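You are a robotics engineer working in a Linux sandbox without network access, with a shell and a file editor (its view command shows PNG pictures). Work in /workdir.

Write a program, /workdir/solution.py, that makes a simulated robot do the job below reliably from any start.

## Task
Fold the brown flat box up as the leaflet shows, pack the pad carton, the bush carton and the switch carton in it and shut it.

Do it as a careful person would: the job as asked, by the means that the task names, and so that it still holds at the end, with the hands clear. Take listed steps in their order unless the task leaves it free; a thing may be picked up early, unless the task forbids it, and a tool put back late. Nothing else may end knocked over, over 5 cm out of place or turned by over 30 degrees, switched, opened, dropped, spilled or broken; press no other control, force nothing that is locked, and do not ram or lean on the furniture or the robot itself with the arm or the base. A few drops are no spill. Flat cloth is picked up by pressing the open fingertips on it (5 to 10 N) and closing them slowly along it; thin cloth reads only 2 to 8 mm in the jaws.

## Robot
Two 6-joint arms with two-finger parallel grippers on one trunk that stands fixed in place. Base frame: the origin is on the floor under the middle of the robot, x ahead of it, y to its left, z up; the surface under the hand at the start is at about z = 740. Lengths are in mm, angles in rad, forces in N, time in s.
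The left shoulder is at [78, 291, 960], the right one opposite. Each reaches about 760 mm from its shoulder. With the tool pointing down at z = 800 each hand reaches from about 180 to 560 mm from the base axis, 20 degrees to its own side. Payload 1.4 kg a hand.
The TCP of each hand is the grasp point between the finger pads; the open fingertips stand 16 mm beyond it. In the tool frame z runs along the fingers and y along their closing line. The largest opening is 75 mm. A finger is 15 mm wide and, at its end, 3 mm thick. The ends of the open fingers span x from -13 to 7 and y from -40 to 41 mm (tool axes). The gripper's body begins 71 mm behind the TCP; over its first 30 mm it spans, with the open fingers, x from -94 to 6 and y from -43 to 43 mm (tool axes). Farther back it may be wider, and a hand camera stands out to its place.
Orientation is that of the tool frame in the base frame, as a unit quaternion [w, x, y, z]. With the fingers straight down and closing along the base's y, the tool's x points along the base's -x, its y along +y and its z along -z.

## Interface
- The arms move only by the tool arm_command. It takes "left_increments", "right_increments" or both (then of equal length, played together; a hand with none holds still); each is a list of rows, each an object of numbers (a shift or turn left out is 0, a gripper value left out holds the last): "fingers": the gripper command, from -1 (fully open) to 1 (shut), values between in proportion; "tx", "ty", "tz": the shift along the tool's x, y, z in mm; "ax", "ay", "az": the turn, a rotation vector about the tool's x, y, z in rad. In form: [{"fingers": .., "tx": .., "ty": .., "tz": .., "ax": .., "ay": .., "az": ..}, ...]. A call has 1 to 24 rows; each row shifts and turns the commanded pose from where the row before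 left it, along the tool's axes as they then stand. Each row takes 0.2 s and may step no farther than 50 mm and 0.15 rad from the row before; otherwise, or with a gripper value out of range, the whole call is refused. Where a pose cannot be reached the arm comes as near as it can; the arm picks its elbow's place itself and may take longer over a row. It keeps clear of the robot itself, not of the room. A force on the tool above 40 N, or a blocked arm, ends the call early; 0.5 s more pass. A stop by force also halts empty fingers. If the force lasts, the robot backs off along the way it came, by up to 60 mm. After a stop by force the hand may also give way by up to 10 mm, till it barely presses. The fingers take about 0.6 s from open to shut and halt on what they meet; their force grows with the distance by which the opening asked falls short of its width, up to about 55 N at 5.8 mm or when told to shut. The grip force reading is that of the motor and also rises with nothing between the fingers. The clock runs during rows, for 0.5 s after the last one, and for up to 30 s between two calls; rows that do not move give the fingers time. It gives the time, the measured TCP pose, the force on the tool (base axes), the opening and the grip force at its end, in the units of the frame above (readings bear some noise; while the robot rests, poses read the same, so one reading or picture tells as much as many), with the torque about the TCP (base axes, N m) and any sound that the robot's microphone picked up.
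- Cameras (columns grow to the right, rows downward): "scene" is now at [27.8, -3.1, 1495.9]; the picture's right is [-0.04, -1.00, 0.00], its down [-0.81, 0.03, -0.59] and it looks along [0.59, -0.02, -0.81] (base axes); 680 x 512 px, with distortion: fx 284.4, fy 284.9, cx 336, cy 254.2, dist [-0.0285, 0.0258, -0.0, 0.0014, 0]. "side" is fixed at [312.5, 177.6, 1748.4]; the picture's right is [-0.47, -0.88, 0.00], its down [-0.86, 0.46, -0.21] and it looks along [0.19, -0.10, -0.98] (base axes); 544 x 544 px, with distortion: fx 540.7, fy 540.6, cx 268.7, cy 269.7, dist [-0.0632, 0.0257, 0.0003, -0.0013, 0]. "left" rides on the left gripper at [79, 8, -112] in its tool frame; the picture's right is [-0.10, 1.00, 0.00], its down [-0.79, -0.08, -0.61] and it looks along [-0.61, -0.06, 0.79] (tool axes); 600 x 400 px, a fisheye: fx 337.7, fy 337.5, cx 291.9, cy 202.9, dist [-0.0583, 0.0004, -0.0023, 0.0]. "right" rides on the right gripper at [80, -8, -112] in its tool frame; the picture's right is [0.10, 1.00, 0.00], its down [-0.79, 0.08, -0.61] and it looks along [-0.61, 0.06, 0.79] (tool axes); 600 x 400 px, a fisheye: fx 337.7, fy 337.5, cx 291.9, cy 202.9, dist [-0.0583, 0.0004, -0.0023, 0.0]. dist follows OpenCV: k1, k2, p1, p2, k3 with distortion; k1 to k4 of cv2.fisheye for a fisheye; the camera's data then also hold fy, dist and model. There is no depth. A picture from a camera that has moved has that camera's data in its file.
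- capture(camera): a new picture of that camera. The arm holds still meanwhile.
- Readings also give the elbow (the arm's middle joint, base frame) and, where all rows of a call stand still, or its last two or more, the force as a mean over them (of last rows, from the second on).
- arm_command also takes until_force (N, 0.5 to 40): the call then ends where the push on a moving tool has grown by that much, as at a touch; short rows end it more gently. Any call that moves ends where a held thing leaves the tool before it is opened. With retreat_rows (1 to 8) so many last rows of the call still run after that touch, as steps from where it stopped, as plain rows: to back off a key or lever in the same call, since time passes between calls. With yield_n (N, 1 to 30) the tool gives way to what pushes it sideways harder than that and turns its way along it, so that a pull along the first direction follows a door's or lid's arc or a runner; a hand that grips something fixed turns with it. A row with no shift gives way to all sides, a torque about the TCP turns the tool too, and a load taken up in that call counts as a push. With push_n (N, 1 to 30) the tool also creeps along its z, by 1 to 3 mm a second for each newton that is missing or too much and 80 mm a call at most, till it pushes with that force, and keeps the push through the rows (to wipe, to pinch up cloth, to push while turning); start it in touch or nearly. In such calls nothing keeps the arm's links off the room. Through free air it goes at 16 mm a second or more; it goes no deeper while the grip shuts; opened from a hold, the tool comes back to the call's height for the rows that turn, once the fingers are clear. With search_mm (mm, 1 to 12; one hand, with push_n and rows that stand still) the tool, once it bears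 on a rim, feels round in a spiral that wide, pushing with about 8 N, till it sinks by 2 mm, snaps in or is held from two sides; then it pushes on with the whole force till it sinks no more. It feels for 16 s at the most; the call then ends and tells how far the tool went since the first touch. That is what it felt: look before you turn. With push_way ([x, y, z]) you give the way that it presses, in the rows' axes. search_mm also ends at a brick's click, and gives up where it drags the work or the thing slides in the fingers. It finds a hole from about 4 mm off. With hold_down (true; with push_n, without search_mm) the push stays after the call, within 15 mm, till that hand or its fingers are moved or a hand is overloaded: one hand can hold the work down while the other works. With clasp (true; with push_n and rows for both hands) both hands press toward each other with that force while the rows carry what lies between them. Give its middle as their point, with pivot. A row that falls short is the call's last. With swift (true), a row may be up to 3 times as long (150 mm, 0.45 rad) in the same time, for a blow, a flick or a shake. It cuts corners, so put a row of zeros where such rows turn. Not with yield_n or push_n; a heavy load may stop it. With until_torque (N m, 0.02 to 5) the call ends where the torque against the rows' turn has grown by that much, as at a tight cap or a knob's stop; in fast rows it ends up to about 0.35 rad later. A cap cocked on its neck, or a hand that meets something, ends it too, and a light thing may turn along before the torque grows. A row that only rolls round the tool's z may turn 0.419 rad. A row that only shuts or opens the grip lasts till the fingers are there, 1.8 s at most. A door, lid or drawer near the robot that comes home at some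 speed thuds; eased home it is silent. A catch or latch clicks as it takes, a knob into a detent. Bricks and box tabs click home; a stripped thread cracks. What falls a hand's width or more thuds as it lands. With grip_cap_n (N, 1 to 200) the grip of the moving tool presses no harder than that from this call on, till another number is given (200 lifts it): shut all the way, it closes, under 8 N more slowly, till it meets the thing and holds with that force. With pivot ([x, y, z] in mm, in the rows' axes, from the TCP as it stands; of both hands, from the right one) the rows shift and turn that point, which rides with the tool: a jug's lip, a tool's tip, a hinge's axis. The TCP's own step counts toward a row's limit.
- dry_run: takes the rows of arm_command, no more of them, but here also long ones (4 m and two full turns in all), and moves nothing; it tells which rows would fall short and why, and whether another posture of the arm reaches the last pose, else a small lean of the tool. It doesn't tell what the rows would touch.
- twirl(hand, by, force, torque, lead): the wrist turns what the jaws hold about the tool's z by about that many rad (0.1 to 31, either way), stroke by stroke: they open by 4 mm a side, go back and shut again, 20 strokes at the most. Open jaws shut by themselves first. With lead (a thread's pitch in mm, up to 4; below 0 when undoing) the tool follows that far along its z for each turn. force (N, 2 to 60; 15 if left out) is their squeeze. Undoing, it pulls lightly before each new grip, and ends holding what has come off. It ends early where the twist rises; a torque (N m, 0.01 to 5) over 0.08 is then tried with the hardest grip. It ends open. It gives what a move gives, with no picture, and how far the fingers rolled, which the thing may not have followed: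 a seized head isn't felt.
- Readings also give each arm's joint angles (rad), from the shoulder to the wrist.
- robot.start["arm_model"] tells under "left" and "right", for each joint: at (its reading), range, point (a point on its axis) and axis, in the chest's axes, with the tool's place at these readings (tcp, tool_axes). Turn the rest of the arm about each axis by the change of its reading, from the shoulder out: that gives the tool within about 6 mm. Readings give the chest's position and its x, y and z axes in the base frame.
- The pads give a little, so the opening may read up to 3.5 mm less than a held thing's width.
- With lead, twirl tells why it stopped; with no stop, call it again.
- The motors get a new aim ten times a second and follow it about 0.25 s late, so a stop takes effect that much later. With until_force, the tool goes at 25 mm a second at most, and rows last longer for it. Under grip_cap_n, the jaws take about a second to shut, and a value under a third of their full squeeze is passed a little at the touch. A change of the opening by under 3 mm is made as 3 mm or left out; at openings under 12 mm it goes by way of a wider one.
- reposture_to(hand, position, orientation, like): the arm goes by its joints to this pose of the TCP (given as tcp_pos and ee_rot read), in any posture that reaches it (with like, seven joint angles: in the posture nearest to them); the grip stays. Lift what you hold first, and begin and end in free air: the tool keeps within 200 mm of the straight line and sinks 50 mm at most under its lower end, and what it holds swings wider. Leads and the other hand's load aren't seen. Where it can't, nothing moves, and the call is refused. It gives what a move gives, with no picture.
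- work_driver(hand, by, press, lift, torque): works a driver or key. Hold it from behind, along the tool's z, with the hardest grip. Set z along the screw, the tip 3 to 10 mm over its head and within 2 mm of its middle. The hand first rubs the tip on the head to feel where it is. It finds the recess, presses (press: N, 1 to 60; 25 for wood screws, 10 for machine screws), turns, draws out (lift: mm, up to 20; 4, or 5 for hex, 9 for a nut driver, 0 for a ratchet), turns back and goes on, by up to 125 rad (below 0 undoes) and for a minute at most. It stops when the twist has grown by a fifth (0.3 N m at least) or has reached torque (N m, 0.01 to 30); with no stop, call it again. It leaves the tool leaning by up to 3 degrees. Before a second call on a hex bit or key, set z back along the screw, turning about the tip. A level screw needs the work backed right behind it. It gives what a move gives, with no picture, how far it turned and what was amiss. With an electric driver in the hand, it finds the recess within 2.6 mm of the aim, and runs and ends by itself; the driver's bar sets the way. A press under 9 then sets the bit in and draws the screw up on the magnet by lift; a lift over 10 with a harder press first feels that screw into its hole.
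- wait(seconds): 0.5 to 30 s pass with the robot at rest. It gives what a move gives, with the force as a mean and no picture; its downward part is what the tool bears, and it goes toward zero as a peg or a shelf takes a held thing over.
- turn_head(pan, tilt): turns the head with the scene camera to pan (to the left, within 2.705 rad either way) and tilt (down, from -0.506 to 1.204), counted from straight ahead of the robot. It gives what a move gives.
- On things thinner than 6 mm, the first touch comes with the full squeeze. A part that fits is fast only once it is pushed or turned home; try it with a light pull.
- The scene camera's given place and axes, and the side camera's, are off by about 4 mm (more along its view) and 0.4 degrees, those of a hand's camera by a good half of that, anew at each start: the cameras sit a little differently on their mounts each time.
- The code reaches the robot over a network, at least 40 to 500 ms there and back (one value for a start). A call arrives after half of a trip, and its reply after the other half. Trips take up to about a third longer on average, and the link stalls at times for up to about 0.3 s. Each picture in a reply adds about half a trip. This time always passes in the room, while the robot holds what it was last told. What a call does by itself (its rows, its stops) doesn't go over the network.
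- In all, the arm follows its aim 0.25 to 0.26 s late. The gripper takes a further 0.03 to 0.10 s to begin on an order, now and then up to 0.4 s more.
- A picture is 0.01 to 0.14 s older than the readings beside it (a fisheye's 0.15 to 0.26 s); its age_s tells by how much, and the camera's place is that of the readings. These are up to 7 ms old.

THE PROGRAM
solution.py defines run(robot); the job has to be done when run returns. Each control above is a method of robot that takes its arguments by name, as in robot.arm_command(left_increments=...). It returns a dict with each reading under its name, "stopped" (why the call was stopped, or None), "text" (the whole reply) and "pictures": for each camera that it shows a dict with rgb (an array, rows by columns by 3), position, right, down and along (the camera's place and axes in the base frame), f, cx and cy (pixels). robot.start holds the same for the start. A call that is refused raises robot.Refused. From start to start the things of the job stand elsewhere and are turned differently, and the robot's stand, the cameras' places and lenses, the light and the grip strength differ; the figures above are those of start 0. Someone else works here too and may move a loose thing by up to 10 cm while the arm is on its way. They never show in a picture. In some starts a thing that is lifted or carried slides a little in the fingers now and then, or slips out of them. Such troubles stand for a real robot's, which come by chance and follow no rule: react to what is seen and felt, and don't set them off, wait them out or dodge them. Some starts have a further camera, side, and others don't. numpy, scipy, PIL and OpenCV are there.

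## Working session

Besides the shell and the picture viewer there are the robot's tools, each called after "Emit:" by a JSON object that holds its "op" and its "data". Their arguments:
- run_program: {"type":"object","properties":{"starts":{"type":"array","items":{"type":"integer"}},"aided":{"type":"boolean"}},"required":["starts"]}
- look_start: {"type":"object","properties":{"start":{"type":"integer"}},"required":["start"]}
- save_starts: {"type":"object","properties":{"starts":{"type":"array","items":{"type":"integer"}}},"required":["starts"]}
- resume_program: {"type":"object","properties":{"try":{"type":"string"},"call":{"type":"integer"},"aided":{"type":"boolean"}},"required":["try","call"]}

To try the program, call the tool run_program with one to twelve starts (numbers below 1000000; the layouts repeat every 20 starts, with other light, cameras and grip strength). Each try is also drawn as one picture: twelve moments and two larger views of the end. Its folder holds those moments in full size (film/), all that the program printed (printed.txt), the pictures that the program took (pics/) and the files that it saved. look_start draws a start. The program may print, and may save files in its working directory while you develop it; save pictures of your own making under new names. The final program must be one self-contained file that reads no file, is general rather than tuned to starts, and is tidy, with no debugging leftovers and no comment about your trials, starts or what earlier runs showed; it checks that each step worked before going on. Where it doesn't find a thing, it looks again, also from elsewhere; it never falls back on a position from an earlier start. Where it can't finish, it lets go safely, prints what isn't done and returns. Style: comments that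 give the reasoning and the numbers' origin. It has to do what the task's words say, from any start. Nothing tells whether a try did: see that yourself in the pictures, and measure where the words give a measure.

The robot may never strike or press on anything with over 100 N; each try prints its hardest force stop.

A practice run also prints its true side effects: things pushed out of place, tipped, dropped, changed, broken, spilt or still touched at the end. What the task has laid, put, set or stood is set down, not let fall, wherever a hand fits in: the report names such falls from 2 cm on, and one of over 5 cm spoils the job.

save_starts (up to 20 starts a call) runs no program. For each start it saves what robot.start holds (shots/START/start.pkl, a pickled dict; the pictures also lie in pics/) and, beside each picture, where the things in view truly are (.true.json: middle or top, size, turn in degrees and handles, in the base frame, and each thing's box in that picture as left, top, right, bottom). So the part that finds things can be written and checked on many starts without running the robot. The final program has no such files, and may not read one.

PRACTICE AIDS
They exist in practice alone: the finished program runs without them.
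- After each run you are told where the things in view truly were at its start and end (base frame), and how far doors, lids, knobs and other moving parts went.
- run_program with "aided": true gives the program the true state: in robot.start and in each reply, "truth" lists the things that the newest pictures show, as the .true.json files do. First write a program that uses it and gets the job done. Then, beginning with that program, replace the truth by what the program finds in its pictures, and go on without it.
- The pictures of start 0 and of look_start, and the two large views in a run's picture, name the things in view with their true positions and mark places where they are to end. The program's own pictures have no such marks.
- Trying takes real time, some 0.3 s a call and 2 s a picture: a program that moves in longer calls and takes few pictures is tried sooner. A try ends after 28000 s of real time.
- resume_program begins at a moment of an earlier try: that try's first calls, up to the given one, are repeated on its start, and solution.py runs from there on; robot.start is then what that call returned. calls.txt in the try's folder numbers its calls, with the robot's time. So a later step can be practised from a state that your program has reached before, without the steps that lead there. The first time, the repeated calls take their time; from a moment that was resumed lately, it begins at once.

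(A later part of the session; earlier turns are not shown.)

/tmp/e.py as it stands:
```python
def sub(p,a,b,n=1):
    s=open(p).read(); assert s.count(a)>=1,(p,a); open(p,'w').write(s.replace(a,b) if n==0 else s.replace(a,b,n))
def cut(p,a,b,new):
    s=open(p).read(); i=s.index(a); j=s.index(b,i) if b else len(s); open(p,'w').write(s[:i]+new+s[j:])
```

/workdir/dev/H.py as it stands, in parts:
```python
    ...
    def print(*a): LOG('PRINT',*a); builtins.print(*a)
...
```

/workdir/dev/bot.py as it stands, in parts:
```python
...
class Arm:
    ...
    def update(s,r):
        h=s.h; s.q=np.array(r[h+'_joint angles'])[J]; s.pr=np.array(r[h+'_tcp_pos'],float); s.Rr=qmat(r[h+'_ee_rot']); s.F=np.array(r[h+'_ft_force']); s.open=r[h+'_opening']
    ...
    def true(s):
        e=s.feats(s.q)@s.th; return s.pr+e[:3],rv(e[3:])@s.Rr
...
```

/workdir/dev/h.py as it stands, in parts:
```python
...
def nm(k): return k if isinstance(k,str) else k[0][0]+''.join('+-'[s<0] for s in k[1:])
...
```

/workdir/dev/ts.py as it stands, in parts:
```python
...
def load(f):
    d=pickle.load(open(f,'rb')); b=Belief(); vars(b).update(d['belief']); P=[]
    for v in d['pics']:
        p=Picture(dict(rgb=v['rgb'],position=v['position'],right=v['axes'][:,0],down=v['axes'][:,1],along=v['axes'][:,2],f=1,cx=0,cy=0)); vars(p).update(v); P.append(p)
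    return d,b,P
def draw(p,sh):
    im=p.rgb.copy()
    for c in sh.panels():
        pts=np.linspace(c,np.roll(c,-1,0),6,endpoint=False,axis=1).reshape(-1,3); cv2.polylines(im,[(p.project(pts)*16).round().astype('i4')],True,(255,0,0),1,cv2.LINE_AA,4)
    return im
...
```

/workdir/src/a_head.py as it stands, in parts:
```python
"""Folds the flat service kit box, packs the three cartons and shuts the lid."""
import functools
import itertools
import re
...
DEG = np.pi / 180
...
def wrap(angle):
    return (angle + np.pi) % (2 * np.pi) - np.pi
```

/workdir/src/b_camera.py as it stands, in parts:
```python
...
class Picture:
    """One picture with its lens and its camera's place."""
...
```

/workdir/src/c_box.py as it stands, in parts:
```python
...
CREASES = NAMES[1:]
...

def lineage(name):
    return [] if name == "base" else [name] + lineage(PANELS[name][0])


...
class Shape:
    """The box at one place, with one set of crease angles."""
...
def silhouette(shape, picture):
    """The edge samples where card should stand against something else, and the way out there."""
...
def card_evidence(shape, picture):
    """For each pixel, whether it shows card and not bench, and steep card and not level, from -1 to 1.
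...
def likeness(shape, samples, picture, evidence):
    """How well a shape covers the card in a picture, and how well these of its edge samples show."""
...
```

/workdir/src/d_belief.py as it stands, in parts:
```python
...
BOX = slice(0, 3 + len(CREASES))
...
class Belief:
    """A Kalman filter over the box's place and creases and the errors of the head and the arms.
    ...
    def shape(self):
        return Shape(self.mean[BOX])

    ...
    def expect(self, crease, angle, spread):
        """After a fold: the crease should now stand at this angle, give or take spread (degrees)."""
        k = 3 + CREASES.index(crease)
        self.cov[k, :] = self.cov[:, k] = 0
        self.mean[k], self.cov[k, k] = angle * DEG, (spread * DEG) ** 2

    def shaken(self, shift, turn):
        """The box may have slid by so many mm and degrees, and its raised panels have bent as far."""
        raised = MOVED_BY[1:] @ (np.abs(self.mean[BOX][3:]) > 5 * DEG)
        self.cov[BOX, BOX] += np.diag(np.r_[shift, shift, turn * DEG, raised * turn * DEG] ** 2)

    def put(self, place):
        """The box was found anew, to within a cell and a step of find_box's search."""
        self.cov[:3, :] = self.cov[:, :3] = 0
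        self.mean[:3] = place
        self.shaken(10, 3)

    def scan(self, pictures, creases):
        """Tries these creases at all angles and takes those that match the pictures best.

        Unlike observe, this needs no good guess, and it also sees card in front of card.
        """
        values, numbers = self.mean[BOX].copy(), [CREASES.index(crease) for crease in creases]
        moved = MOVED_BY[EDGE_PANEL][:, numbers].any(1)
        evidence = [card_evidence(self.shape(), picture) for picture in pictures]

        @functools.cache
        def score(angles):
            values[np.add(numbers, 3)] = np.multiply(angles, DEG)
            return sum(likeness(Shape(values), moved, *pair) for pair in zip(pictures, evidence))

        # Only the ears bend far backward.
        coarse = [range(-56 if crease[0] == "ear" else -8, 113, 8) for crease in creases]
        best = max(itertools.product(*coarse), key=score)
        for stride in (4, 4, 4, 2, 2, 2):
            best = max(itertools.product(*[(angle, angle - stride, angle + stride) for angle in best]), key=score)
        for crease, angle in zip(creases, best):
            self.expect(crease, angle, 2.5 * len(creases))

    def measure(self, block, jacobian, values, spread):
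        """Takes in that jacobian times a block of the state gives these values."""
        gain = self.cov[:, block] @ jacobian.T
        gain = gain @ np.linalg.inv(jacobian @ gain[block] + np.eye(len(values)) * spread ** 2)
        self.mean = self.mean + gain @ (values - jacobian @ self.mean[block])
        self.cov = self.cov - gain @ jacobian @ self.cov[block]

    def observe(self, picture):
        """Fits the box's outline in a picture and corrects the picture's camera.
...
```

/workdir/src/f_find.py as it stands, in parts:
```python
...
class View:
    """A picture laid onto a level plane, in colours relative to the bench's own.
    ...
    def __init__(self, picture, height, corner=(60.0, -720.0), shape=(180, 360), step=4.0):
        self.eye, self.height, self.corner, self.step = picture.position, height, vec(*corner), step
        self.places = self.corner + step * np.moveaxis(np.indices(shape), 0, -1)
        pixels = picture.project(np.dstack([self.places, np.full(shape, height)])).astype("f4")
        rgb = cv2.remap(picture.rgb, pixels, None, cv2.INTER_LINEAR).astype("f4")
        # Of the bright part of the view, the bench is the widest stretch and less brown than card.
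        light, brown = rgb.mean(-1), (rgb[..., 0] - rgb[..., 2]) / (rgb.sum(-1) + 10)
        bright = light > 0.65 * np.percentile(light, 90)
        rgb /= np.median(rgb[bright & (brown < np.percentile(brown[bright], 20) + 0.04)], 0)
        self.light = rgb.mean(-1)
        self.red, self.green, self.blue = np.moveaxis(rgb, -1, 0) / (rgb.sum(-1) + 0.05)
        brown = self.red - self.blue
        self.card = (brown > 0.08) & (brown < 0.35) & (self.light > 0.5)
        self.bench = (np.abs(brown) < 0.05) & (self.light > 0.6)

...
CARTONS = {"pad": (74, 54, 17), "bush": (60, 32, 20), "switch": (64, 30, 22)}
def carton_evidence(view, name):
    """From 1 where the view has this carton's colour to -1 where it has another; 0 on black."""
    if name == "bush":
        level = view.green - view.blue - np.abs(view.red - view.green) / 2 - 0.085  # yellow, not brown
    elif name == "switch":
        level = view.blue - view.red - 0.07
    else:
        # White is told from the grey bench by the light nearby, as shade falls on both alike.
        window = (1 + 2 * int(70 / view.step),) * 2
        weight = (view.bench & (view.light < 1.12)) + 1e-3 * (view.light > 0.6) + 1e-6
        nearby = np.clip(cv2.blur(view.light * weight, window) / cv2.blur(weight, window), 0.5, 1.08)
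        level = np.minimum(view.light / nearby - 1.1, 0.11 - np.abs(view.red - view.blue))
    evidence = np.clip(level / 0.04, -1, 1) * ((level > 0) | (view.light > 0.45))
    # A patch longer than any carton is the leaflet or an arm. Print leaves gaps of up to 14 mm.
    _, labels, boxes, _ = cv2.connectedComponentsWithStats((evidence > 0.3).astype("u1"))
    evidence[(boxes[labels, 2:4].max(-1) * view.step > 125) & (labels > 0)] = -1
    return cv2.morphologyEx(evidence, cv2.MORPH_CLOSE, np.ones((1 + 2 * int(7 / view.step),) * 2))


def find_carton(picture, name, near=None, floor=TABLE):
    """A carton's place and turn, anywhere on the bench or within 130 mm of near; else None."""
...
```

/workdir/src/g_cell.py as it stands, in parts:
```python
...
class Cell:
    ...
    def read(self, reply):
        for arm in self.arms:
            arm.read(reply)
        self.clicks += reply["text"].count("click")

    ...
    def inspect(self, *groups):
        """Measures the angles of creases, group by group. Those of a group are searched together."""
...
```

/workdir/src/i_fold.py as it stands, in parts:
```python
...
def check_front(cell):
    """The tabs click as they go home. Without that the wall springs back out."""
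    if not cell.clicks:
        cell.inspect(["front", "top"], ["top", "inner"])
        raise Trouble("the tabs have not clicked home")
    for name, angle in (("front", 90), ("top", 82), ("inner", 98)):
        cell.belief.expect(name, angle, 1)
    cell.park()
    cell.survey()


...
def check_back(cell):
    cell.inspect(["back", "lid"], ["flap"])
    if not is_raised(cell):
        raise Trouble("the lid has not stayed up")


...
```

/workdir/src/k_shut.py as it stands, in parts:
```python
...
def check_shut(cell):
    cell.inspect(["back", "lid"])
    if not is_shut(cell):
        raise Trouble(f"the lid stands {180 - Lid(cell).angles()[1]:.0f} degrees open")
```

```bash
cd /workdir; grep -v "^sights\|^back_off" runs/099_start19/log.txt | head -135 | cut -c1-170
```

```text
from 098_start19/ck9
== 9 fold up the back call 316 t 0 real 0
   ! 317 left hand out of reach, approached as far as the arm can: row 4 (row 4: joint 4 at its end (1 is at the shoulder); short by 11.0 mm and 0.017 rad)
__init__:203 f e[12,109,-33] o40 F[-1,2,-1] #319 box [362, 7, 742] -180.0 t0 front=90 top=80 inner=99 s+=90 s-=89 e++=90 e+-=90 e-+=91 e--=90 pad[419, 461, 748, -111, 0] 
PRINT fold up the back: out of reach
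   fit p324 186 dbox [3.3 0.2] -0.0
   scan {'back': (-2, -0.0), 'lid': (2, 0.0)}
   scan {'flap': (0, -0.0)}
   fit p329 209 dbox [2.3 1.4] 0.1
   fit p329 128 dbox [1.6 1.8] 0.2
   fit p329 131 dbox [0.8 3.2] 0.2
PRINT fold up the back: the lid has not stayed up
__init__:203 f e[2,1,3] o40 F[4,-2,0] #334 
   fit p335 78 dbox [1.4 1.4] -0.1
__init__:205 f e[2,1,2] o40 F[-1,0,1] #336 
__init__:206 f e[3,1,0] o9 F[2,0,1] #337 
carry:223 f e[2,-2,-5] o9 F[-2,1,-1] #338 box [382, 0, 743] -165.0 t1 
press:218 f e[1,-2,0] o9 F[2,-2,10] #339 box [382, 0, 742] -165.0 t0 
   fit p340 195 dbox [1.7 2.1] -0.4 s-:92/89
tip_up_flap:290 f e[1,-1,-1] o9 F[0,0,-1] #341 box [381, 11, 779] -165.0 t32 
take_flap:262 b e[1,0,-2] o20 F[-2,2,-1] #342 
take_flap:264 b e[1,0,-2] o2 F[-2,2,0] #343 box [381, 11, 779] -165.0 t31 lid=-2 flap=4
tip_up_flap:293 f e[-1,-2,3] o9 F[2,-3,1] b e[0,1,-1] o2 F[0,0,1] #344 box [388, 2, 746] -165.0 t2 lid=12 flap=0
press:218 f e[-2,0,1] o9 F[-2,0,11] #345 box [388, 1, 744] -165.0 t2 
raise_back:308 b e[-1,-1,4] o2 F[5,4,-2] #346 box [389, 1, 743] -164.0 t1 back=89 lid=8 flap=-5
raise_back:311 b e[-4,-1,18] o2 F[3,1,7] #348 box [389, 1, 741] -164.0 t0 lid=48 flap=-2
raise_back:314 b e[-4,2,4] o2 F[-1,0,5] #350 lid=54 flap=2
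leave_flap:269 b e[1,1,-4] o35 F[0,-1,-1] #351 box [389, 0, 741] -164.0 t0 back=38 lid=28
   fit p352 138 dbox [-2.3  1.5] 0.1 flap:10/1
leave_flap:272 b e[1,-1,0] o35 F[-1,0,0] #353 
let_go:232 f e[0,-2,-2] o30 F[-1,2,-1] #354 
   fit p356 199 dbox [0.5 3.1] -0.2 flap:5/1
   scan {'back': (72, 37.9), 'lid': (-26, 27.5)}
   scan {'flap': (2, 1.3)}
   fit p361 135 dbox [1.2 3.6] -0.4 back:78/38 lid:-24/28
   fit p361 0 dbox [1.2 3.6] -0.4 back:78/38 lid:-24/28
   fit p361 152 dbox [-0.7  5.2] -0.3 back:78/38 lid:-24/28
== 10 fold in the wings call 362 t 721.1 real 171
__init__:203 f e[0,-1,2] o40 F[3,-2,0] #363 
   fit p364 0 dbox [-0.7  5.2] -0.3 back:78/38 lid:-24/28 s-:93/89
   fit p364 54 dbox [-0.1  0.2] -0.5 back:74/38 lid:-26/28
__init__:205 f e[0,-1,1] o40 F[1,0,1] #365 
__init__:206 f e[1,-1,-2] o9 F[1,-1,0] #366 box [389, 1, 742] -164.0 t0 top=82
carry:223 f e[-1,-2,1] o9 F[3,-2,0] #367 box [389, 97, 751] 159.0 t1 
press:218 f e[1,-2,-1] o9 F[-2,1,10] #368 box [387, 98, 741] 159.0 t0 
roll_over:204 b e[0,0,-3] o46 F[0,0,0] #370 
   fit p371 0 dbox [1. 0.] 0.0 back:74/38
   fit p371 0 dbox [1. 0.] 0.0 back:74/38
   fit p372 142 dbox [-0.4  0.8] 0.3 front:94/90 back:74/38 flap:16/1 s+:85/90 s-:93/89 e+-:93/90
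roll_over:207 b e[0,-1,-3] o16 F[1,-1,0] #373 
roll_over:208 b e[0,9,-10] o2 F[1,3,2] #374 box [389, 103, 741] 159.0 t0 lid=14
roll_over:209 b e[0,8,-8] o2 F[0,-1,0] #376 box [389, 104, 743] 158.0 t1 flap=-21 w+=157
roll_over:212 b e[0,-1,0] o30 F[2,0,0] #378 back=40 lid=20 flap=-9 w+=91
carry:223 f e[-1,-3,1] o9 F[4,-1,0] #379 box [384, 100, 753] 147.0 t1 
press:218 f e[-2,-3,0] o9 F[0,0,10] #380 box [383, 100, 742] 147.0 t1 
roll_over:204 b e[0,1,-2] o46 F[3,1,0] #381 box [384, 100, 742] 147.0 t0 back=35
   fit p382 0 dbox [-4.  0.] 0.0 front:94/90 back:74/35 flap:-6/-9 s+:85/90 s-:93/89 w-:-5/0 e+-:93/90
   fit p382 0 dbox [-4.  0.] 0.0 front:94/90 back:74/35 flap:-6/-9 s+:85/90 s-:93/89 w-:-5/0 e+-:93/90
   fit p383 175 dbox [0.  1.9] -0.2 front:97/90 back:67/35 flap:-2/-9 s+:86/90 s-:94/89 w-:-9/0 e+-:96/90
roll_over:207 b e[1,1,-1] o16 F[0,1,0] #384 
roll_over:208 b e[3,6,-8] o2 F[-1,2,2] #385 box [386, 104, 741] 147.0 t0 back=48 lid=-2 w-=-5
roll_over:209 b e[-1,11,-11] o3 F[-2,-3,-1] #387 box [386, 104, 742] 147.0 t0 back=38 lid=6 flap=-20 w-=157
roll_over:212 b e[-1,0,0] o30 F[-1,-1,0] #389 box [386, 104, 741] 147.0 t0 back=41 lid=7 flap=-9 w-=92
fold_wings:333 b e[1,1,0] o30 F[4,0,-2] #390 
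carry:223 f e[3,0,-6] o9 F[-5,0,-2] #391 box [365, -2, 744] -180.0 t1 
press:218 f e[0,-1,-1] o9 F[-1,2,12] #392 box [367, -4, 742] -180.0 t0 
let_go:232 f e[2,-1,-2] o30 F[1,-1,-2] #393 box [367, -4, 741] -180.0 t0 inner=97
   fit p395 156 dbox [0.4 0.3] -0.7 front:97/90 back:62/40 lid:-21/8 flap:-5/-9 w-:100/92 e+-:97/90
   scan {'w+': (92, 91.0)}
   scan {'w-': (102, 92.1)}
   fit p400 172 dbox [0.2 0.1] -0.6 front:97/90 back:60/40 lid:-18/8 flap:-4/-9 w-:102/92 e+-:97/90
   fit p400 71 dbox [0.6 0.2] -0.4 front:97/90 back:59/40 lid:-18/8 flap:-2/-9 w-:103/92 e+-:97/90
   fit p400 174 dbox [-0.1  2. ] -0.1 back:58/40 lid:-17/8 flap:-2/-9 w-:102/92 e+-:97/90
== 11 fold in the flap call 401 t 848.0 real 387
__init__:203 f e[2,1,3] o40 F[4,-3,0] #402 
   fit p403 49 dbox [1.5 0.9] -0.2 back:58/40 s+:87/90 s-:93/89 w-:102/92 e+-:96/90
__init__:205 f e[1,1,2] o40 F[-1,0,0] #404 
__init__:206 f e[1,1,-1] o9 F[1,0,1] #405 box [367, -5, 741] -180.0 t0 
carry:223 f e[4,-1,-5] o9 F[-2,1,-1] #406 box [388, 0, 744] -162.0 t1 
press:218 f e[3,-2,0] o9 F[2,-1,12] #407 box [389, -1, 742] -162.0 t0 
   fit p408 147 dbox [2.3 2.5] -0.3 back:56/40 s+:87/90 s-:93/89 w-:102/92 e+-:97/90
take_flap:262 b e[0,-1,-5] o20 F[-1,2,0] #409 box [389, -1, 741] -162.0 t0 
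take_flap:264 b e[0,-1,-5] o2 F[-2,1,0] #410 
fold_flap:346 b e[0,-1,-1] o2 F[3,1,2] #411 box [390, -1, 741] -162.0 t0 lid=16 flap=125
fold_flap:350 b e[-2,1,-2] o2 F[-3,-1,-1] #413 flap=70
leave_flap:269 b e[1,0,-4] o35 F[0,-1,-2] #414 lid=15
   fit p415 114 dbox [-0.3  3.7] 0.3 flap:67/70 s-:93/89 w-:101/92 e+-:97/90
leave_flap:272 b e[3,0,-2] o35 F[1,-1,-2] #416 back=27
carry:223 f e[0,-4,-2] o9 F[1,-1,-1] #417 box [372, -1, 747] -180.0 t1 
press:218 f e[1,-3,0] o9 F[-1,-1,11] #418 box [370, -2, 741] -180.0 t0 
let_go:232 f e[2,-2,-3] o30 F[-3,1,0] #419 
   fit p421 262 dbox [0.2 0.7] -0.0 front:95/90 lid:18/14 flap:65/70 w-:99/92 e+-:97/90
   scan {'flap': (70, 69.9)}
   fit p426 224 dbox [0.8 0.9] -0.0 front:95/90 lid:18/14 w-:99/92 e+-:97/90
   fit p426 53 dbox [0.7 1.7] 0.1 front:95/90 lid:18/14 w-:98/92 e+-:97/90
   fit p426 136 dbox [0.3 2.2] 0.2 front:96/90 lid:18/14 w-:97/92 e+-:97/90
== 12 pack the pad carton call 427 t 910.8 real 494
locate:10 f e[2,-1,0] o75 F[1,1,-1] b e[2,0,-1] o75 F[2,0,-1] #428 
   fit p429 221 dbox [1.1 2. ] 0.1 front:96/90 lid:18/14 w-:97/92 e+-:97/90
   find pad [0.5 3.5] -1
carry_carton:52 f e[0,-1,1] o75 F[-2,-1,1] #430 
   fit p431 0 dbox [1.1 2. ] 0.1 front:96/90 lid:18/14 w-:97/92 e+-:97/90
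   find pad [ 4.8 -1.2] -1
carry_carton:64 f e[1,-1,2] o75 F[0,0,1] #432 
carry_carton:65 f e[2,0,1] o54 F[1,1,1] #433 
carry_carton:66 f e[2,2,-1] o54 F[0,1,1] #435  pad[368, -5, 806, 91, 1]
carry_carton:70 f e[3,0,0] o54 F[1,0,3] #436  pad[367, -3, 752, 90, 1]
carry_carton:71 f e[2,-3,-2] o64 F[0,-1,-2] #437 
locate:10 f e[3,-1,0] o64 F[2,1,-1] b e[1,1,0] o75 F[1,0,0] #438 
   fit p439 239 dbox [1.3 1.9] 0.1 front:96/90 lid:18/14 w-:97/92 e+-:97/90
   find pad [-0.5  1.5] 0
== 13 pack the bush carton call 439 t 938.9 real 531
locate:10 f e[4,-1,0] o64 F[0,1,0] b e[1,1,0] o75 F[2,-1,-1] #440 
   fit p441 239 dbox [1.7 1.9] 0.0 front:96/90 lid:18/14 w-:97/92 e+-:97/90
   find bush [0.5 2.5] 0
carry_carton:52 b e[-2,-2,0] o75 F[0,0,1] #442 
   fit p443 0 dbox [1.7 1.9] 0.0 lid:18/14 s-:93/89 w-:97/92 e-+:102/91
   find bush [-2.8  6.8] 0
carry_carton:64 b e[-1,-1,0] o62 F[0,1,1] #444 
carry_carton:65 b e[0,-2,-2] o31 F[1,0,1] #445 
carry_carton:66 b e[1,0,3] o0 F[2,2,0] #450  bush[434, -4, 753, -89, 0]
carry_carton:66 b e[1,0,3] o0 F[2,2,0] #450 
PRINT pack the bush carton: the bush carton slipped out of the fingers
locate:10 f e[2,2,-2] o74 F[0,0,0] b e[1,-1,-2] o20 F[1,-1,-1] #454 
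   fit p455 247 dbox [2.  1.9] 0.0 front:96/90 lid:18/14 w-:97/92 e+-:97/90
   find bush None
locate:10 f e[1,0,0] o74 F[0,3,-2] b e[1,-1,-2] o20 F[0,-2,-2] #456 
   fit p457 229 dbox [2. 2.] 0.0
   find bush None
locate:15 f e[0,0,1] o74 F[1,-1,1] #458 
   fit p459 33 dbox [0.8 0.1] -0.0 front:96/90 e+-:97/90 e--:92/90
locate:18 f e[-1,0,-1] o74 F[-2,-1,1] #460 
   find bush None
locate:15 f e[2,1,1] o74 F[3,-1,-2] #461 
   fit p462 138 dbox [-0.1 -0.1] -0.1 front:96/90 s-:93/89 e+-:98/90 e-+:103/91 e--:92/90
```

```bash
cd /workdir; sed -n '444,452p' runs/099_start19/calls.txt; cat runs/099_start19/printed.txt | head -5; cat > dev/tp.py <<'E'
import os,sys; os.chdir('/tmp')
exec(open('/workdir/dev/ts.py').read())
def lp(f):
    d=pickle.load(open('/workdir/runs/'+f+'.pkl' if not f.startswith('/') else f,'rb')); v=d['pic']; b=Belief(); vars(b).update(d['belief'])
    p=Picture(dict(rgb=cv2.imdecode(d['png'],1)[...,::-1].copy(),position=v['position'],right=v['axes'][:,0],down=v['axes'][:,1],along=v['axes'][:,2],f=1,cx=0,cy=0)); vars(p).update(v)
    return d,b,p
def show(ims,cols=3,sc=1):
    h=max(i.shape[0] for i in ims); w=max(i.shape[1] for i in ims); M=np.zeros((h*((len(ims)+cols-1)//cols),w*cols,3),'u1')
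    for k,i in enumerate(ims):
        i=i if i.ndim==3 else np.dstack([i]*3); M[k//cols*h:k//cols*h+i.shape[0],k%cols*w:k%cols*w+i.shape[1]]=i
    cv2.imwrite('/workdir/pics/m.png',cv2.resize(M,None,fx=sc,fy=sc,interpolation=cv2.INTER_AREA)[...,::-1])
def zoom(im): return cv2.resize(im[220:380,220:460],None,fx=2.5,fy=2.5,interpolation=cv2.INTER_CUBIC) if im.shape[0]==512 else im
def dots(p,sh):
    im=p.rgb.copy()
    for u in silhouette(sh,p)[2]:
        if np.abs(u).max()<3000: cv2.circle(im,tuple(u.round().astype(int).tolist()),0,(255,0,0),-1)
    return im
E
cat > /tmp/t4.py <<'E'
exec(open('/workdir/dev/tp.py').read())
ims=[]
for n in (455,459,462): d,b,p=lp('099_start19/p%d'%n); ims.append(zoom(p.rgb))
for n in (443,431,371): d,b,p=lp('099_start19/p%d'%n); ims.append(dots(p,b.shape()))
show(ims)
E
python3 /tmp/t4.py
```

```text
444 944.8 s arm_command
445 948.5 s arm_command
446 954.2 s arm_command
447 956.2 s arm_command
448 957.1 s reposture_to
449 957.9 s reposture_to
450 958.8 s arm_command
451 961.1 s arm_command
452 963.7 s arm_command
fold up the back: out of reach
fold up the back: the lid has not stayed up
pack the bush carton: the bush carton slipped out of the fingers
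pack the bush carton: the bush carton is not in view
pack the bush carton: the bush carton is not in view
```

View /workdir/pics/m.png

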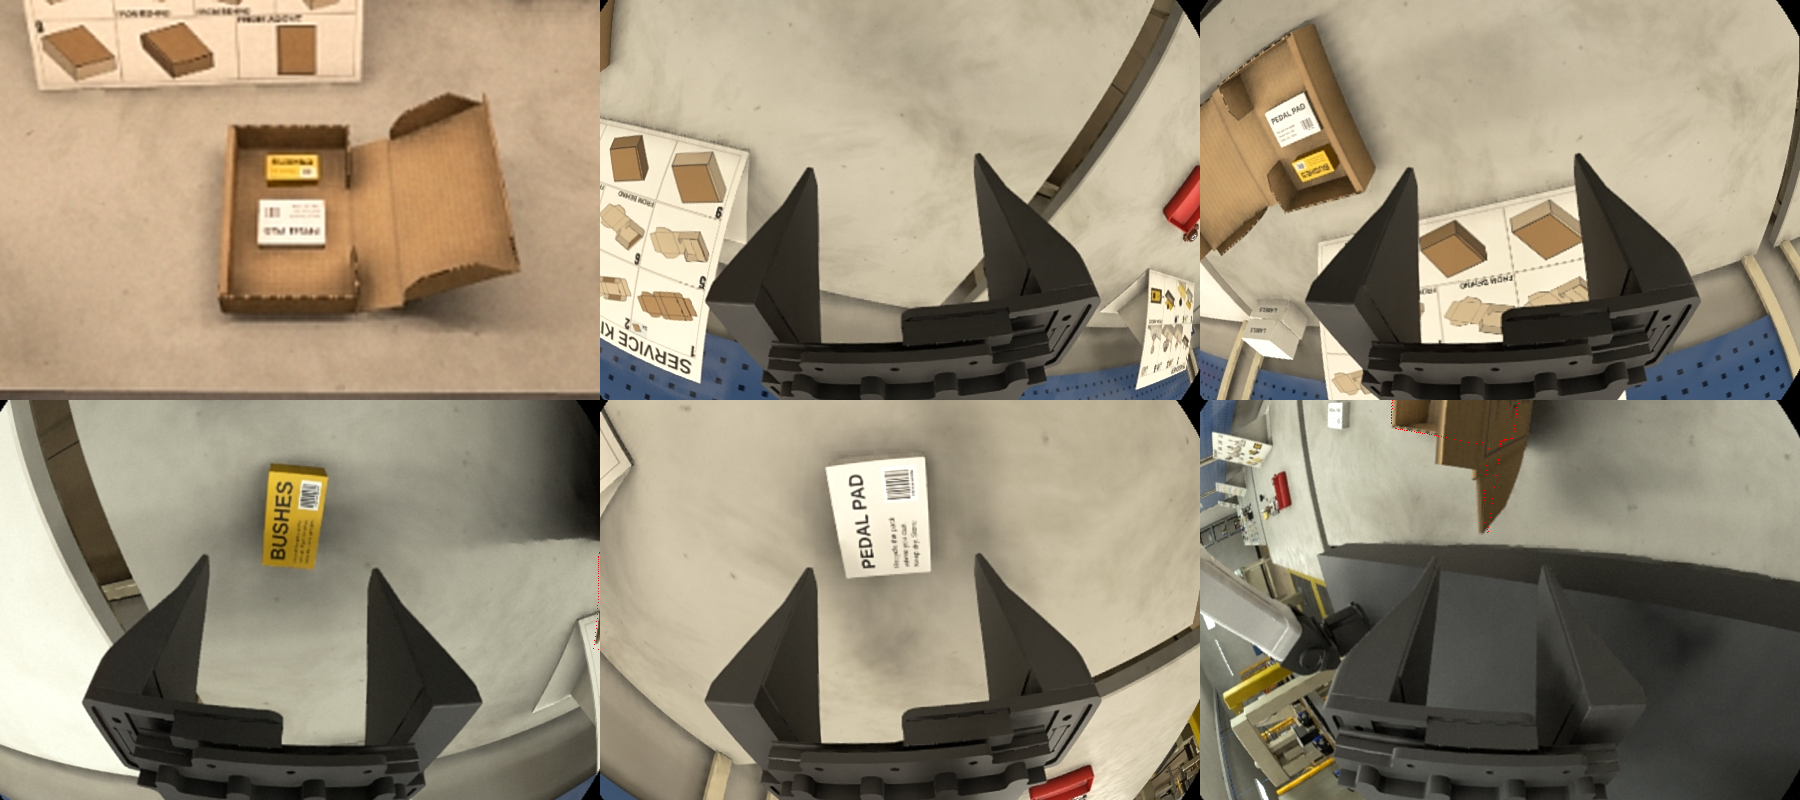

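```bash
cd /workdir; cat > /tmp/t4.py <<'E'
exec(open('/workdir/dev/tp.py').read())
ims=[]
for n in (455,462):
    d,b,p=lp('099_start19/p%d'%n)
    v=View(p,760,vec(400,0)-130,(174,174),1.5)
    e=carton_evidence(v,'bush')
    lv=v.green-v.blue-np.abs(v.red-v.green)/2
    ims+=[np.clip(v.light*150,0,255),np.clip(lv*600,0,255),(e+1)*127,np.clip(v.blue*600,0,255)]
    i,j=int((434-270)/1.5),int((-4+130)/1.5)
    for nme,sl in (('bush',np.s_[i-6:i+6,j-14:j+14]),('floor',np.s_[i-6:i+6,j+26:j+34]),('floor',np.s_[i-80:i-70,j-10:j+10])): print(nme,[round(float(np.median(a[sl])),3) for a in (v.light,v.red,v.green,v.blue,lv)])
show([i.astype('u1') for i in ims],4,2)
E
python3 /tmp/t4.py
```

```text
bush [0.948, 0.41, 0.383, 0.189, 0.184]
floor [0.535, 0.39, 0.328, 0.251, 0.046]
floor [0.778, 0.387, 0.331, 0.26, 0.041]
bush [0.867, 0.442, 0.381, 0.157, 0.193]
floor [0.756, 0.395, 0.328, 0.256, 0.039]
floor [0.799, 0.388, 0.33, 0.261, 0.04]
```

View /workdir/pics/m.png

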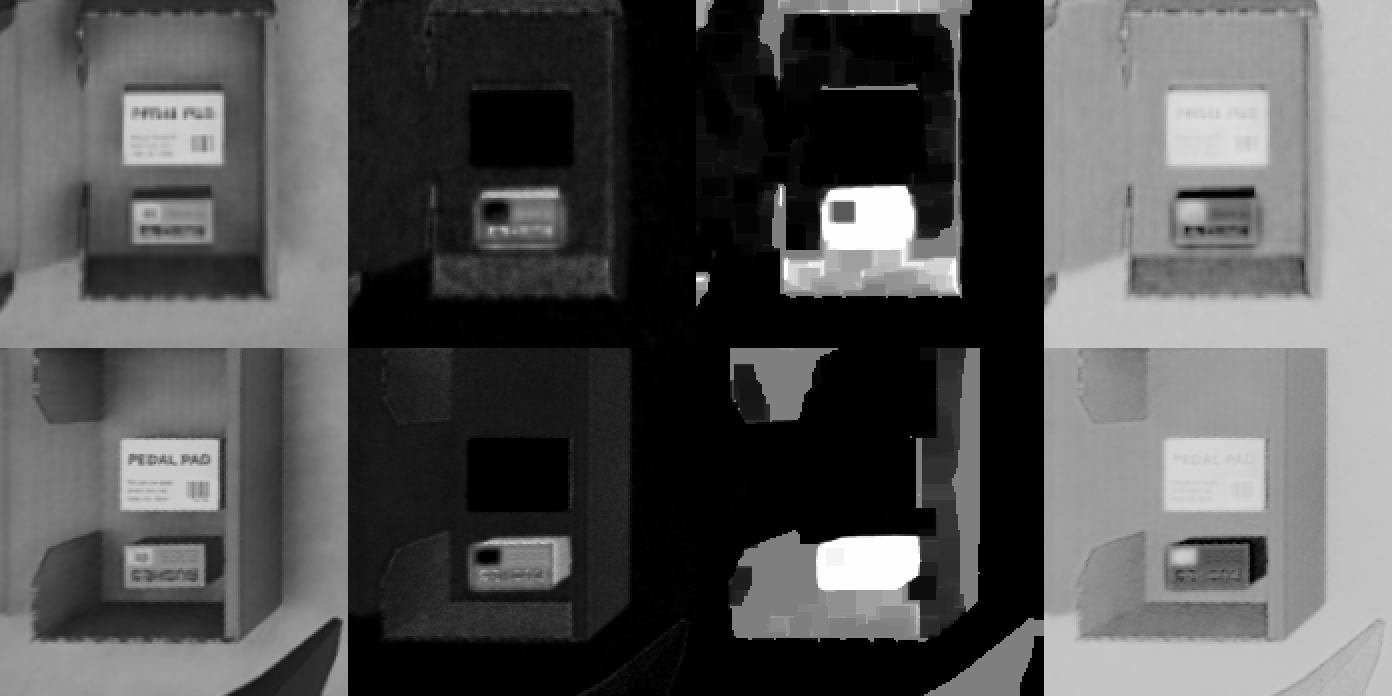

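```bash
cd /workdir; python3 - <<'E'
exec(open('/tmp/e.py').read())
F='src/f_find.py'
sub(F,'''        level = view.green - view.blue - np.abs(view.red - view.green) / 2 - 0.085  # yellow, not brown
''','''        # Yellow comes to 0.18, card to 0.04, and card in the box's shade to 0.11.
        level = view.green - view.blue - np.abs(view.red - view.green) / 2
        level = level - np.interp(view.light, (0.4, 0.7), (0.16, 0.09))
''')
sub(F,'''    evidence = np.clip(level / 0.04, -1, 1) * ((level > 0) | (view.light > 0.45))
''','''    black = (level < 0) & (view.light < 0.45) & (view.red - view.blue < 0.12)
    evidence = (np.clip(level / 0.04, -1, 1) * ~black).astype("f4")
''')
E
cat > dev/tc.py <<'E'
exec(open('/workdir/dev/tp.py').read())
S=[]
_m=View.match
def m(v,*a): r=_m(v,*a); S.append(r[0]); return r
View.match=m
_ce=carton_evidence
def test(p,name,t,near=None):
    global carton_evidence
    S.clear(); carton_evidence=_ce; r=find_carton(p,name,near); s=max(S)
    def hid(v,n):
        e=_ce(v,n); e[np.linalg.norm(v.places-t['centre'][:2],axis=-1)<55]=-1; return e
    S.clear(); carton_evidence=hid; find_carton(p,name,near); f=max(S); carton_evidence=_ce
    return '%s %.2f/%.2f %s'%(name[0],s,f,'-' if r is None else '%.0f,%.0f'%(np.linalg.norm(r[:2]-t['centre'][:2]),wrap(2*(r[2]-t['yaw']*DEG))/2/DEG))
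if sys.argv[1]=='shots':
  for d in sorted(glob.glob('/workdir/shots/*/'),key=lambda s:int(s.split('/')[-2])):
    st=pickle.load(open(d+'start.pkl','rb')); T={t['name']:t for t in json.load(open(d+'pics/000_scene.true.json'))['things']}; p=Picture(st['pictures']['scene'])
    print(d.split('/')[-2],' | '.join(test(p,n,T[n+' carton'])+('' if 'box' in T[n+' carton'] else ' (hid)') for n in CARTONS if n+' carton' in T))
else:
  for f in sys.argv[1:]:
    d,b,p=lp(f); print(f,' | '.join(test(p,n,t,None if p.rgb.shape[0]==512 else vec(*t['centre'][:2])) for n,t in d['T'].items() if t))
E
python3 dev/tc.py 099_start19/p{429,431,439,443,455,457,462}; python3 dev/tc.py shots
```

```text
099_start19/p429 p 0.93/0.41 3,-1 | b 0.90/0.52 1,-4 | s 0.82/0.57 3,2
0 p 0.42/0.42 - | b 0.56/0.48 - | s 0.47/0.47 - (hid)
1 p 0.93/0.40 6,-1 | b 0.83/0.52 6,0 | s 0.92/0.48 7,0
2 p 0.81/0.40 5,-2 | b 0.72/0.51 7,-6 | s 0.49/0.49 -
3 p 0.71/0.49 7,-6 | b 0.84/0.50 9,3 | s 0.83/0.49 9,1
4 p 0.70/0.65 - | b 0.71/0.47 12,30 | s 0.90/0.44 1,1
5 p 0.61/0.42 - | b 0.47/0.47 - | s 0.91/0.46 8,2
6 p 0.93/0.60 16,-1 | b 0.81/0.45 8,9 | s 0.85/0.44 11,1
7 p 0.49/0.37 - | b 0.88/0.52 7,2 | s 0.90/0.50 9,-1
8 p 0.73/0.43 12,5 | b 0.82/0.50 9,1 | s 0.49/0.49 -
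9 p 0.94/0.44 7,0 | b 0.81/0.49 4,-2 | s 0.47/0.47 -
10 p 0.94/0.45 2,4 | b 0.55/0.50 - | s 0.82/0.46 2,0
11 p 0.92/0.54 6,0 | b 0.83/0.48 4,-4 | s 0.48/0.51 -
12 p 0.45/0.43 - | b 0.52/0.52 - | s 0.76/0.55 5,-1
13 p 0.97/0.39 8,-1 | b 0.48/0.48 - (hid) | s 0.47/0.45 -
14 p 0.95/0.38 7,1 | b 0.45/0.45 - | s 0.81/0.51 3,0
15 p 0.94/0.41 3,1 | b 0.87/0.50 5,10 | s 0.87/0.48 6,1
16 p 0.95/0.55 5,-0 | b 0.82/0.47 9,-2 | s 0.82/0.51 13,0
17 p 0.93/0.47 7,1 | b 0.82/0.48 3,6 | s 0.47/0.49 -
18 p 0.95/0.47 4,-0 | b 0.50/0.50 - (hid) | s 0.51/0.48 -
19 p 0.87/0.35 2,-1 | b 0.85/0.47 6,1 | s 0.49/0.50 - (hid)Traceback (most recent call last):
  File "/workdir/dev/tc.py", line 20, in <module>
    d,b,p=lp(f); print(f,' | '.join(test(p,n,t,None if p.rgb.shape[0]==512 else vec(*t['centre'][:2])) for n,t in d['T'].items() if t))
                         ~~~~~~~~~~^^^^^^^^^^^^^^^^^^^^^^^^^^^^^^^^^^^^^^^^^^^^^^^^^^^^^^^^^^^^^^^^^^^^^^^^^^^^^^^^^^^^^^^^^^^^^^^^^^^
  File "/workdir/dev/tc.py", line 20, in <genexpr>
    d,b,p=lp(f); print(f,' | '.join(test(p,n,t,None if p.rgb.shape[0]==512 else vec(*t['centre'][:2])) for n,t in d['T'].items() if t))
                                    ~~~~^^^^^^^^^^^^^^^^^^^^^^^^^^^^^^^^^^^^^^^^^^^^^^^^^^^^^^^^^^^^^^
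  File "/workdir/dev/tc.py", line 9, in test
    S.clear(); carton_evidence=_ce; r=find_carton(p,name,near); s=max(S)
                                      ~~~~~~~~~~~^^^^^^^^^^^^^
  File "/workdir/src/f_find.py", line 97, in find_carton
    view = View(picture, floor + size[2], *window)
  File "/workdir/src/f_find.py", line 17, in __init__
    rgb /= np.median(rgb[bright & (brown < np.percentile(brown[bright], 20) + 0.04)], 0)
                                           ~~~~~~~~~~~~~^^^^^^^^^^^^^^^^^^^
    return _quantile_unchecked(
        a, q, axis, out, overwrite_input, method, keepdims, weights)
    return _ureduce(a,
                    func=_quantile_ureduce_func,
    ...<5 lines>...
                    overwrite_input=overwrite_input,
                    method=method)
    r = func(a, **kwargs)
    result = _quantile(arr,
                       quantiles=q,
    ...<2 lines>...
                       out=out,
                       weights=wgt)
    slices_having_nans = np.isnan(arr[-1, ...])
                                  ~~~^^^^^^^^^
IndexError: index -1 is out of bounds for axis 0 with size 0
```

```bash
cd /workdir; cat > /tmp/p.py <<'E'
exec(open('/tmp/e.py').read())
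F='src/f_find.py'
sub(F,"bright = light > 0.65 * np.percentile(light, 90)","bright = light >= 0.65 * np.percentile(light, 90)")
sub(F,"rgb /= np.median(rgb[bright & (brown < np.percentile(brown[bright], 20) + 0.04)], 0)","rgb /= np.median(rgb[bright & (brown < np.percentile(brown[bright], 20) + 0.04)], 0) + 0.1")
B='src/d_belief.py'
cut(B,'    def shaken(self, shift, turn):','    def put(self','''    def shaken(self, shift, turn):
        """The box may have slid by so many mm and degrees, and a raised lid have swung as far."""
        swung = np.array(["back" in lineage(name) for name in CREASES]) * (self.angle("back") > 5)
        self.cov[BOX, BOX] += np.diag(np.r_[shift, shift, turn * DEG, swung * turn * DEG] ** 2)

''')
cut(B,'        @functools.cache','    def measure(self','''        def score(angles):
            values[np.add(numbers, 3)] = np.multiply(angles, DEG)
            return sum(likeness(Shape(values), moved, *pair) for pair in zip(pictures, evidence))

        for crease, angle in zip(creases, max(resting_angles(creases), key=score)):
            self.expect(crease, angle, 2.5 * len(creases))

''')
sub(B,'''    def scan(self, pictures, creases):
        """Tries these creases at all angles and takes those that match the pictures best.
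''','''    def scan(self, pictures, creases):
        """Tries a crease or a chain of creases at all angles and takes what matches the pictures best.
''')
sub('src/a_head.py','import functools\n','')
C='src/c_box.py'
sub(C,'''def lineage(name):''','''STRIP, COVER = ("front", "top", "inner"), ("back", "lid")


def resting_angles(creases):
    """The angles in which a crease, or a chain of them, may be found."""
    if creases == STRIP:  # the top is too narrow to tell its two creases apart
        return [(wall, bent, bent) for wall in range(0, 91, 6) for bent in range(0, 91, 6)]
    if creases == COVER:  # the back wall rises first, till it stands at its ears
        totals = np.r_[0:160:4, 160:183:2]
        backs = np.interp(totals, (0, 66, 100, 150, 165), (0, 40, 52, 84, 88))
        return np.c_[backs, totals - backs]
    # Only the ears bend far backward. It is near square that the last degrees count.
    return np.r_[-56 if creases[0][0] == "ear" else -8:70:6, 70:112:2][:, None]


def lineage(name):''')
I='src/i_fold.py'
sub(I,'cell.inspect(["front", "top"], ["top", "inner"])','cell.inspect(STRIP)')
sub(I,'cell.inspect(["back", "lid"], ["flap"])','cell.inspect(COVER, ["flap"])')
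sub(I,'''    for name, angle in (("front", 90), ("top", 82), ("inner", 98)):
        cell.belief.expect(name, angle, 1)
''','''    # The tabs take hold with the top 8 degrees short of level. They square the sides and ears, too.
    for name in [*STRIP, ("side", 1), ("side", -1), ("ear", 1, -1), ("ear", -1, -1)]:
        cell.belief.expect(name, {"top": 82, "inner": 98}.get(name, 90), 0.5)
''')
sub('src/k_shut.py','cell.inspect(["back", "lid"])','cell.inspect(COVER)')
E
python3 /tmp/p.py;  python3 dev/tc.py 099_start19/p{431,439,443,455,457,462}
cat > /tmp/t3.py <<'E'
import os,sys; os.chdir('/tmp')
exec(open('/workdir/dev/ts.py').read())
for f in sorted(glob.glob('/workdir/runs/09[89]*/sight*.pkl'))+sorted(glob.glob('/workdir/runs/089_start19/sight*.pkl'))[-3:]:
    d,b,P=load(f)
    G=[COVER,['flap'],[('wing',1)],[('wing',-1)]] if d['index']>8 else [STRIP]; K=[k for g in G for k in g]
    def say(t): print(t,' '.join('%s %.0f/%.0f'%(nm(k),b.angle(k),d['angles'][k]) for k in K),b.mean[:2]-d['box'][:2])
    for k in K: b.expect(k,b.angle(k),8)
    t0=time.time()
    for g in G: b.scan(P,g)
    say('scan %.0fs'%(time.time()-t0)); b.shaken(3,1); say([b.observe(p) for p in P])
E
python3 /tmp/t3.py; python3 - <<'E'
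import pickle,numpy as np
s=pickle.load(open('/workdir/shots/13/start.pkl','rb')); print(np.array(s['arm_model']['left']['range']).round(2).tolist())
E
```

```text
099_start19/p431 p 0.95/0.30 5,-1 | b 0.00/0.09 - | s 0.00/0.09 -
099_start19/p439 p 0.89/0.42 2,0 | b 0.89/0.50 1,-4 | s 0.81/0.51 2,2
099_start19/p443 p 0.16/0.16 - | b 0.92/0.42 6,0 | s 0.41/0.41 -
099_start19/p455 p 0.90/0.44 2,0 | b 0.85/0.49 5,-1 | s 0.81/0.51 2,2
099_start19/p457 p 0.89/0.40 4,0 | b 0.86/0.52 5,-1 | s 0.81/0.51 2,2
099_start19/p462 p 0.94/0.26 4,0 | b 0.88/0.35 5,-1 | s 0.17/0.23 -
scan 3s back 36/39 lid 24/21 flap 4/-8 w+ 98/92 w- 16/0 [-6.1 -2.7]
[196, 121, 0] back 40/39 lid 20/21 flap 2/-8 w+ 98/92 w- 14/0 [ 0.1 -0.6]
scan 3s back 24/21 lid 16/19 flap 64/63 w+ 92/92 w- 96/93 [0.6 3.3]
[178, 95, 217] back 22/21 lid 19/19 flap 64/63 w+ 92/92 w- 97/93 [0.3 4. ]
scan 2s back 0/-0 lid 0/0 flap -2/-0 w+ -2/0 w- -2/0 [3.3 0.2]
[198, 121, 135] back 1/-0 lid -1/0 flap -1/-0 w+ -2/0 w- -2/0 [0.6 3.3]
scan 2s back 29/38 lid 19/28 flap 110/1 w+ 16/0 w- 22/0 [0.5 3.1]
[0, 0, 173] back 32/38 lid 24/28 flap 110/1 w+ 16/0 w- 21/0 [-0.7  6. ]
scan 2s back 32/40 lid 20/8 flap -8/-9 w+ 96/91 w- 82/92 [0.4 0.3]
[174, 73, 155] back 33/40 lid 17/8 flap -10/-9 w+ 96/91 w- 84/92 [0.3 2.2]
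scan 2s back 27/27 lid 17/14 flap 70/70 w+ 88/91 w- 96/92 [0.2 0.7]
[235, 61, 137] back 24/27 lid 19/14 flap 69/70 w+ 88/91 w- 95/92 [0.2 2. ]
scan 8s front 0/-1 top 0/0 inner 0/0 [-1.3  2. ]
[218, 133, 145] front 1/-1 top -0/0 inner -1/0 [-0.4  2.5]
scan 8s front 48/52 top 60/51 inner 60/64 [0.3 1. ]
[268, 131, 151] front 53/52 top 56/51 inner 57/64 [0.3 2.3]
scan 8s front 12/15 top 60/56 inner 60/62 [-1.4  0.1]
[282, 209, 0] front 15/15 top 59/56 inner 58/62 [-0.9  1.1]
[[-2.58, 3.02], [-1.54, 2.06], [0.0, 0.0], [0.03, 3.05], [-1.54, 1.54], [0.03, 3.11], [-2.06, 2.06]]
```

```bash
cd /workdir; cat > /tmp/t3.py <<'E'
exec(open('/workdir/dev/tp.py').read())
d,b,P=load('/workdir/runs/099_start19/sight361.pkl')
ev=[card_evidence(b.shape(),p) for p in P]; moved=MOVED_BY[EDGE_PANEL][:,[CREASES.index(k) for k in COVER]].any(1)
def terms(sh,p,e):
    dr=p.draw(sh); a=e[0][dr>0].sum()/30; s=(e[1]*(dr-1))[dr>1].sum()/30
    return '%5.0f %5.0f %5.0f |'%(likeness(sh,moved,p,e)-a-s,a,s)
for a in resting_angles(COVER)[9:21]:
    v=b.mean[BOX].copy(); v[[3+CREASES.index(k) for k in COVER]]=a*DEG; print(a.round(),*[terms(Shape(v),p,e) for p,e in zip(P,ev)])
n=lambda e:(e/np.abs(e).max()*127+128).astype('u1')
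show([zoom(draw(p,b.shape())) for p in P]+[zoom(n(e[0])) for e in ev]+[zoom(n(e[1])) for e in ev],3,.9)
E
python3 /tmp/t3.py
```

```text
Traceback (most recent call last):
  File "/tmp/t3.py", line 2, in <module>
    d,b,P=load('/workdir/runs/099_start19/sight361.pkl')
          ~~~~^^^^^^^^^^^^^^^^^^^^^^^^^^^^^^^^^^^^^^^^^^
  File "<string>", line 4, in load
FileNotFoundError: [Errno 2] No such file or directory: '/workdir/runs/099_start19/sight361.pkl'
```

View /workdir/pics/m.png

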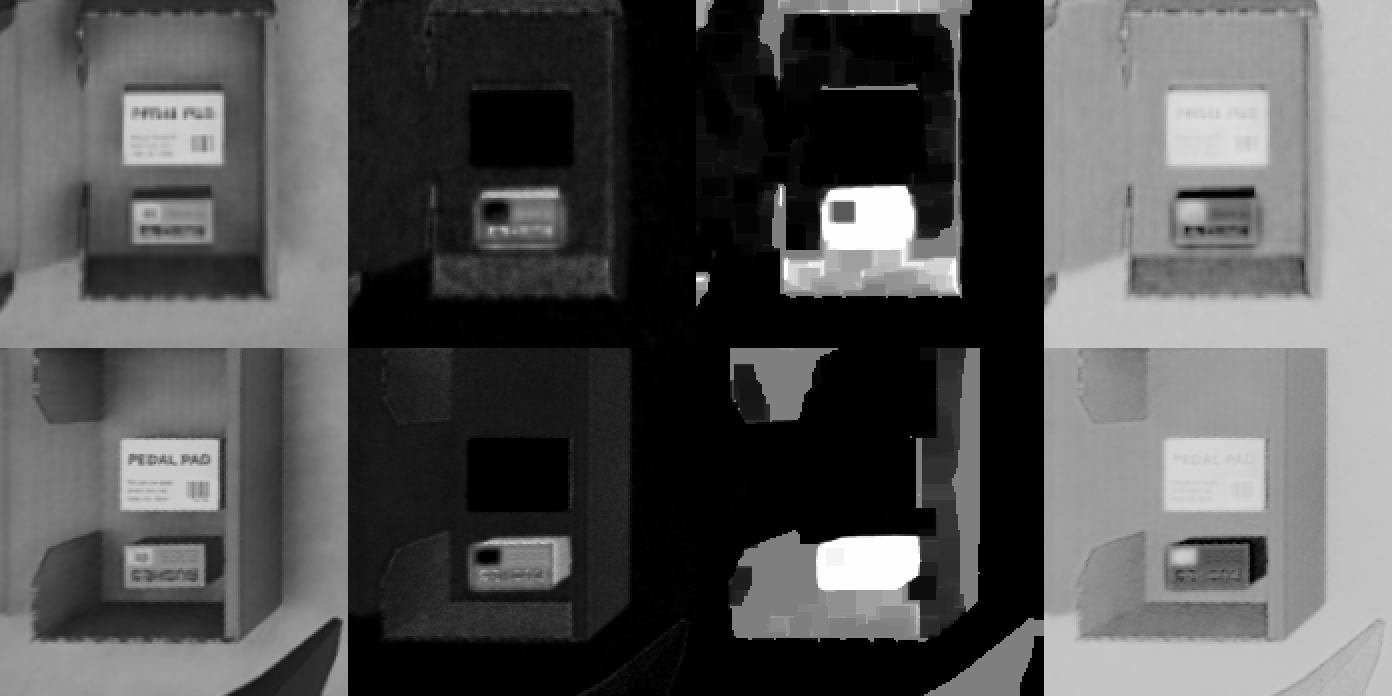

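```bash
cd /workdir; ls runs/099_start19/sight*; sed -i 's/sight361/sight362/' /tmp/t3.py; python3 /tmp/t3.py
```

```text
runs/099_start19/sight330.pkl
runs/099_start19/sight362.pkl
runs/099_start19/sight401.pkl
runs/099_start19/sight427.pkl
[22. 14.]   -26  1959   229 |   -43  1407    62 |   -19   843   394 |
[24. 16.]   -25  2000   229 |   -39  1450    62 |   -18   887   394 |
[27. 17.]   -23  2052   224 |   -33  1489    47 |   -16   957   394 |
[29. 19.]   -21  2112   154 |   -27  1527   -34 |    -0  1048   370 |
[32. 20.]   -17  2181    35 |   -11  1564  -167 |    -0  1173   325 |
[34. 22.]    -9  2268   -98 |     9  1595  -314 |    -2  1335   271 |
[36. 24.]    14  2370  -243 |    17  1621  -474 |    -4  1512   202 |
[39. 25.]    20  2452  -398 |    29  1642  -645 |    -2  1701   116 |
[41. 27.]    13  2353  -479 |    21  1628  -812 |    -0  1589   102 |
[42. 30.]     7  2237  -539 |    10  1602  -976 |    -1  1365   213 |
[44. 32.]     5  2119  -552 |   -15  1566 -1109 |     0  1196   347 |
[45. 35.]     3  2008  -499 |   -26  1521 -1159 |    -0  1095   300 |
```

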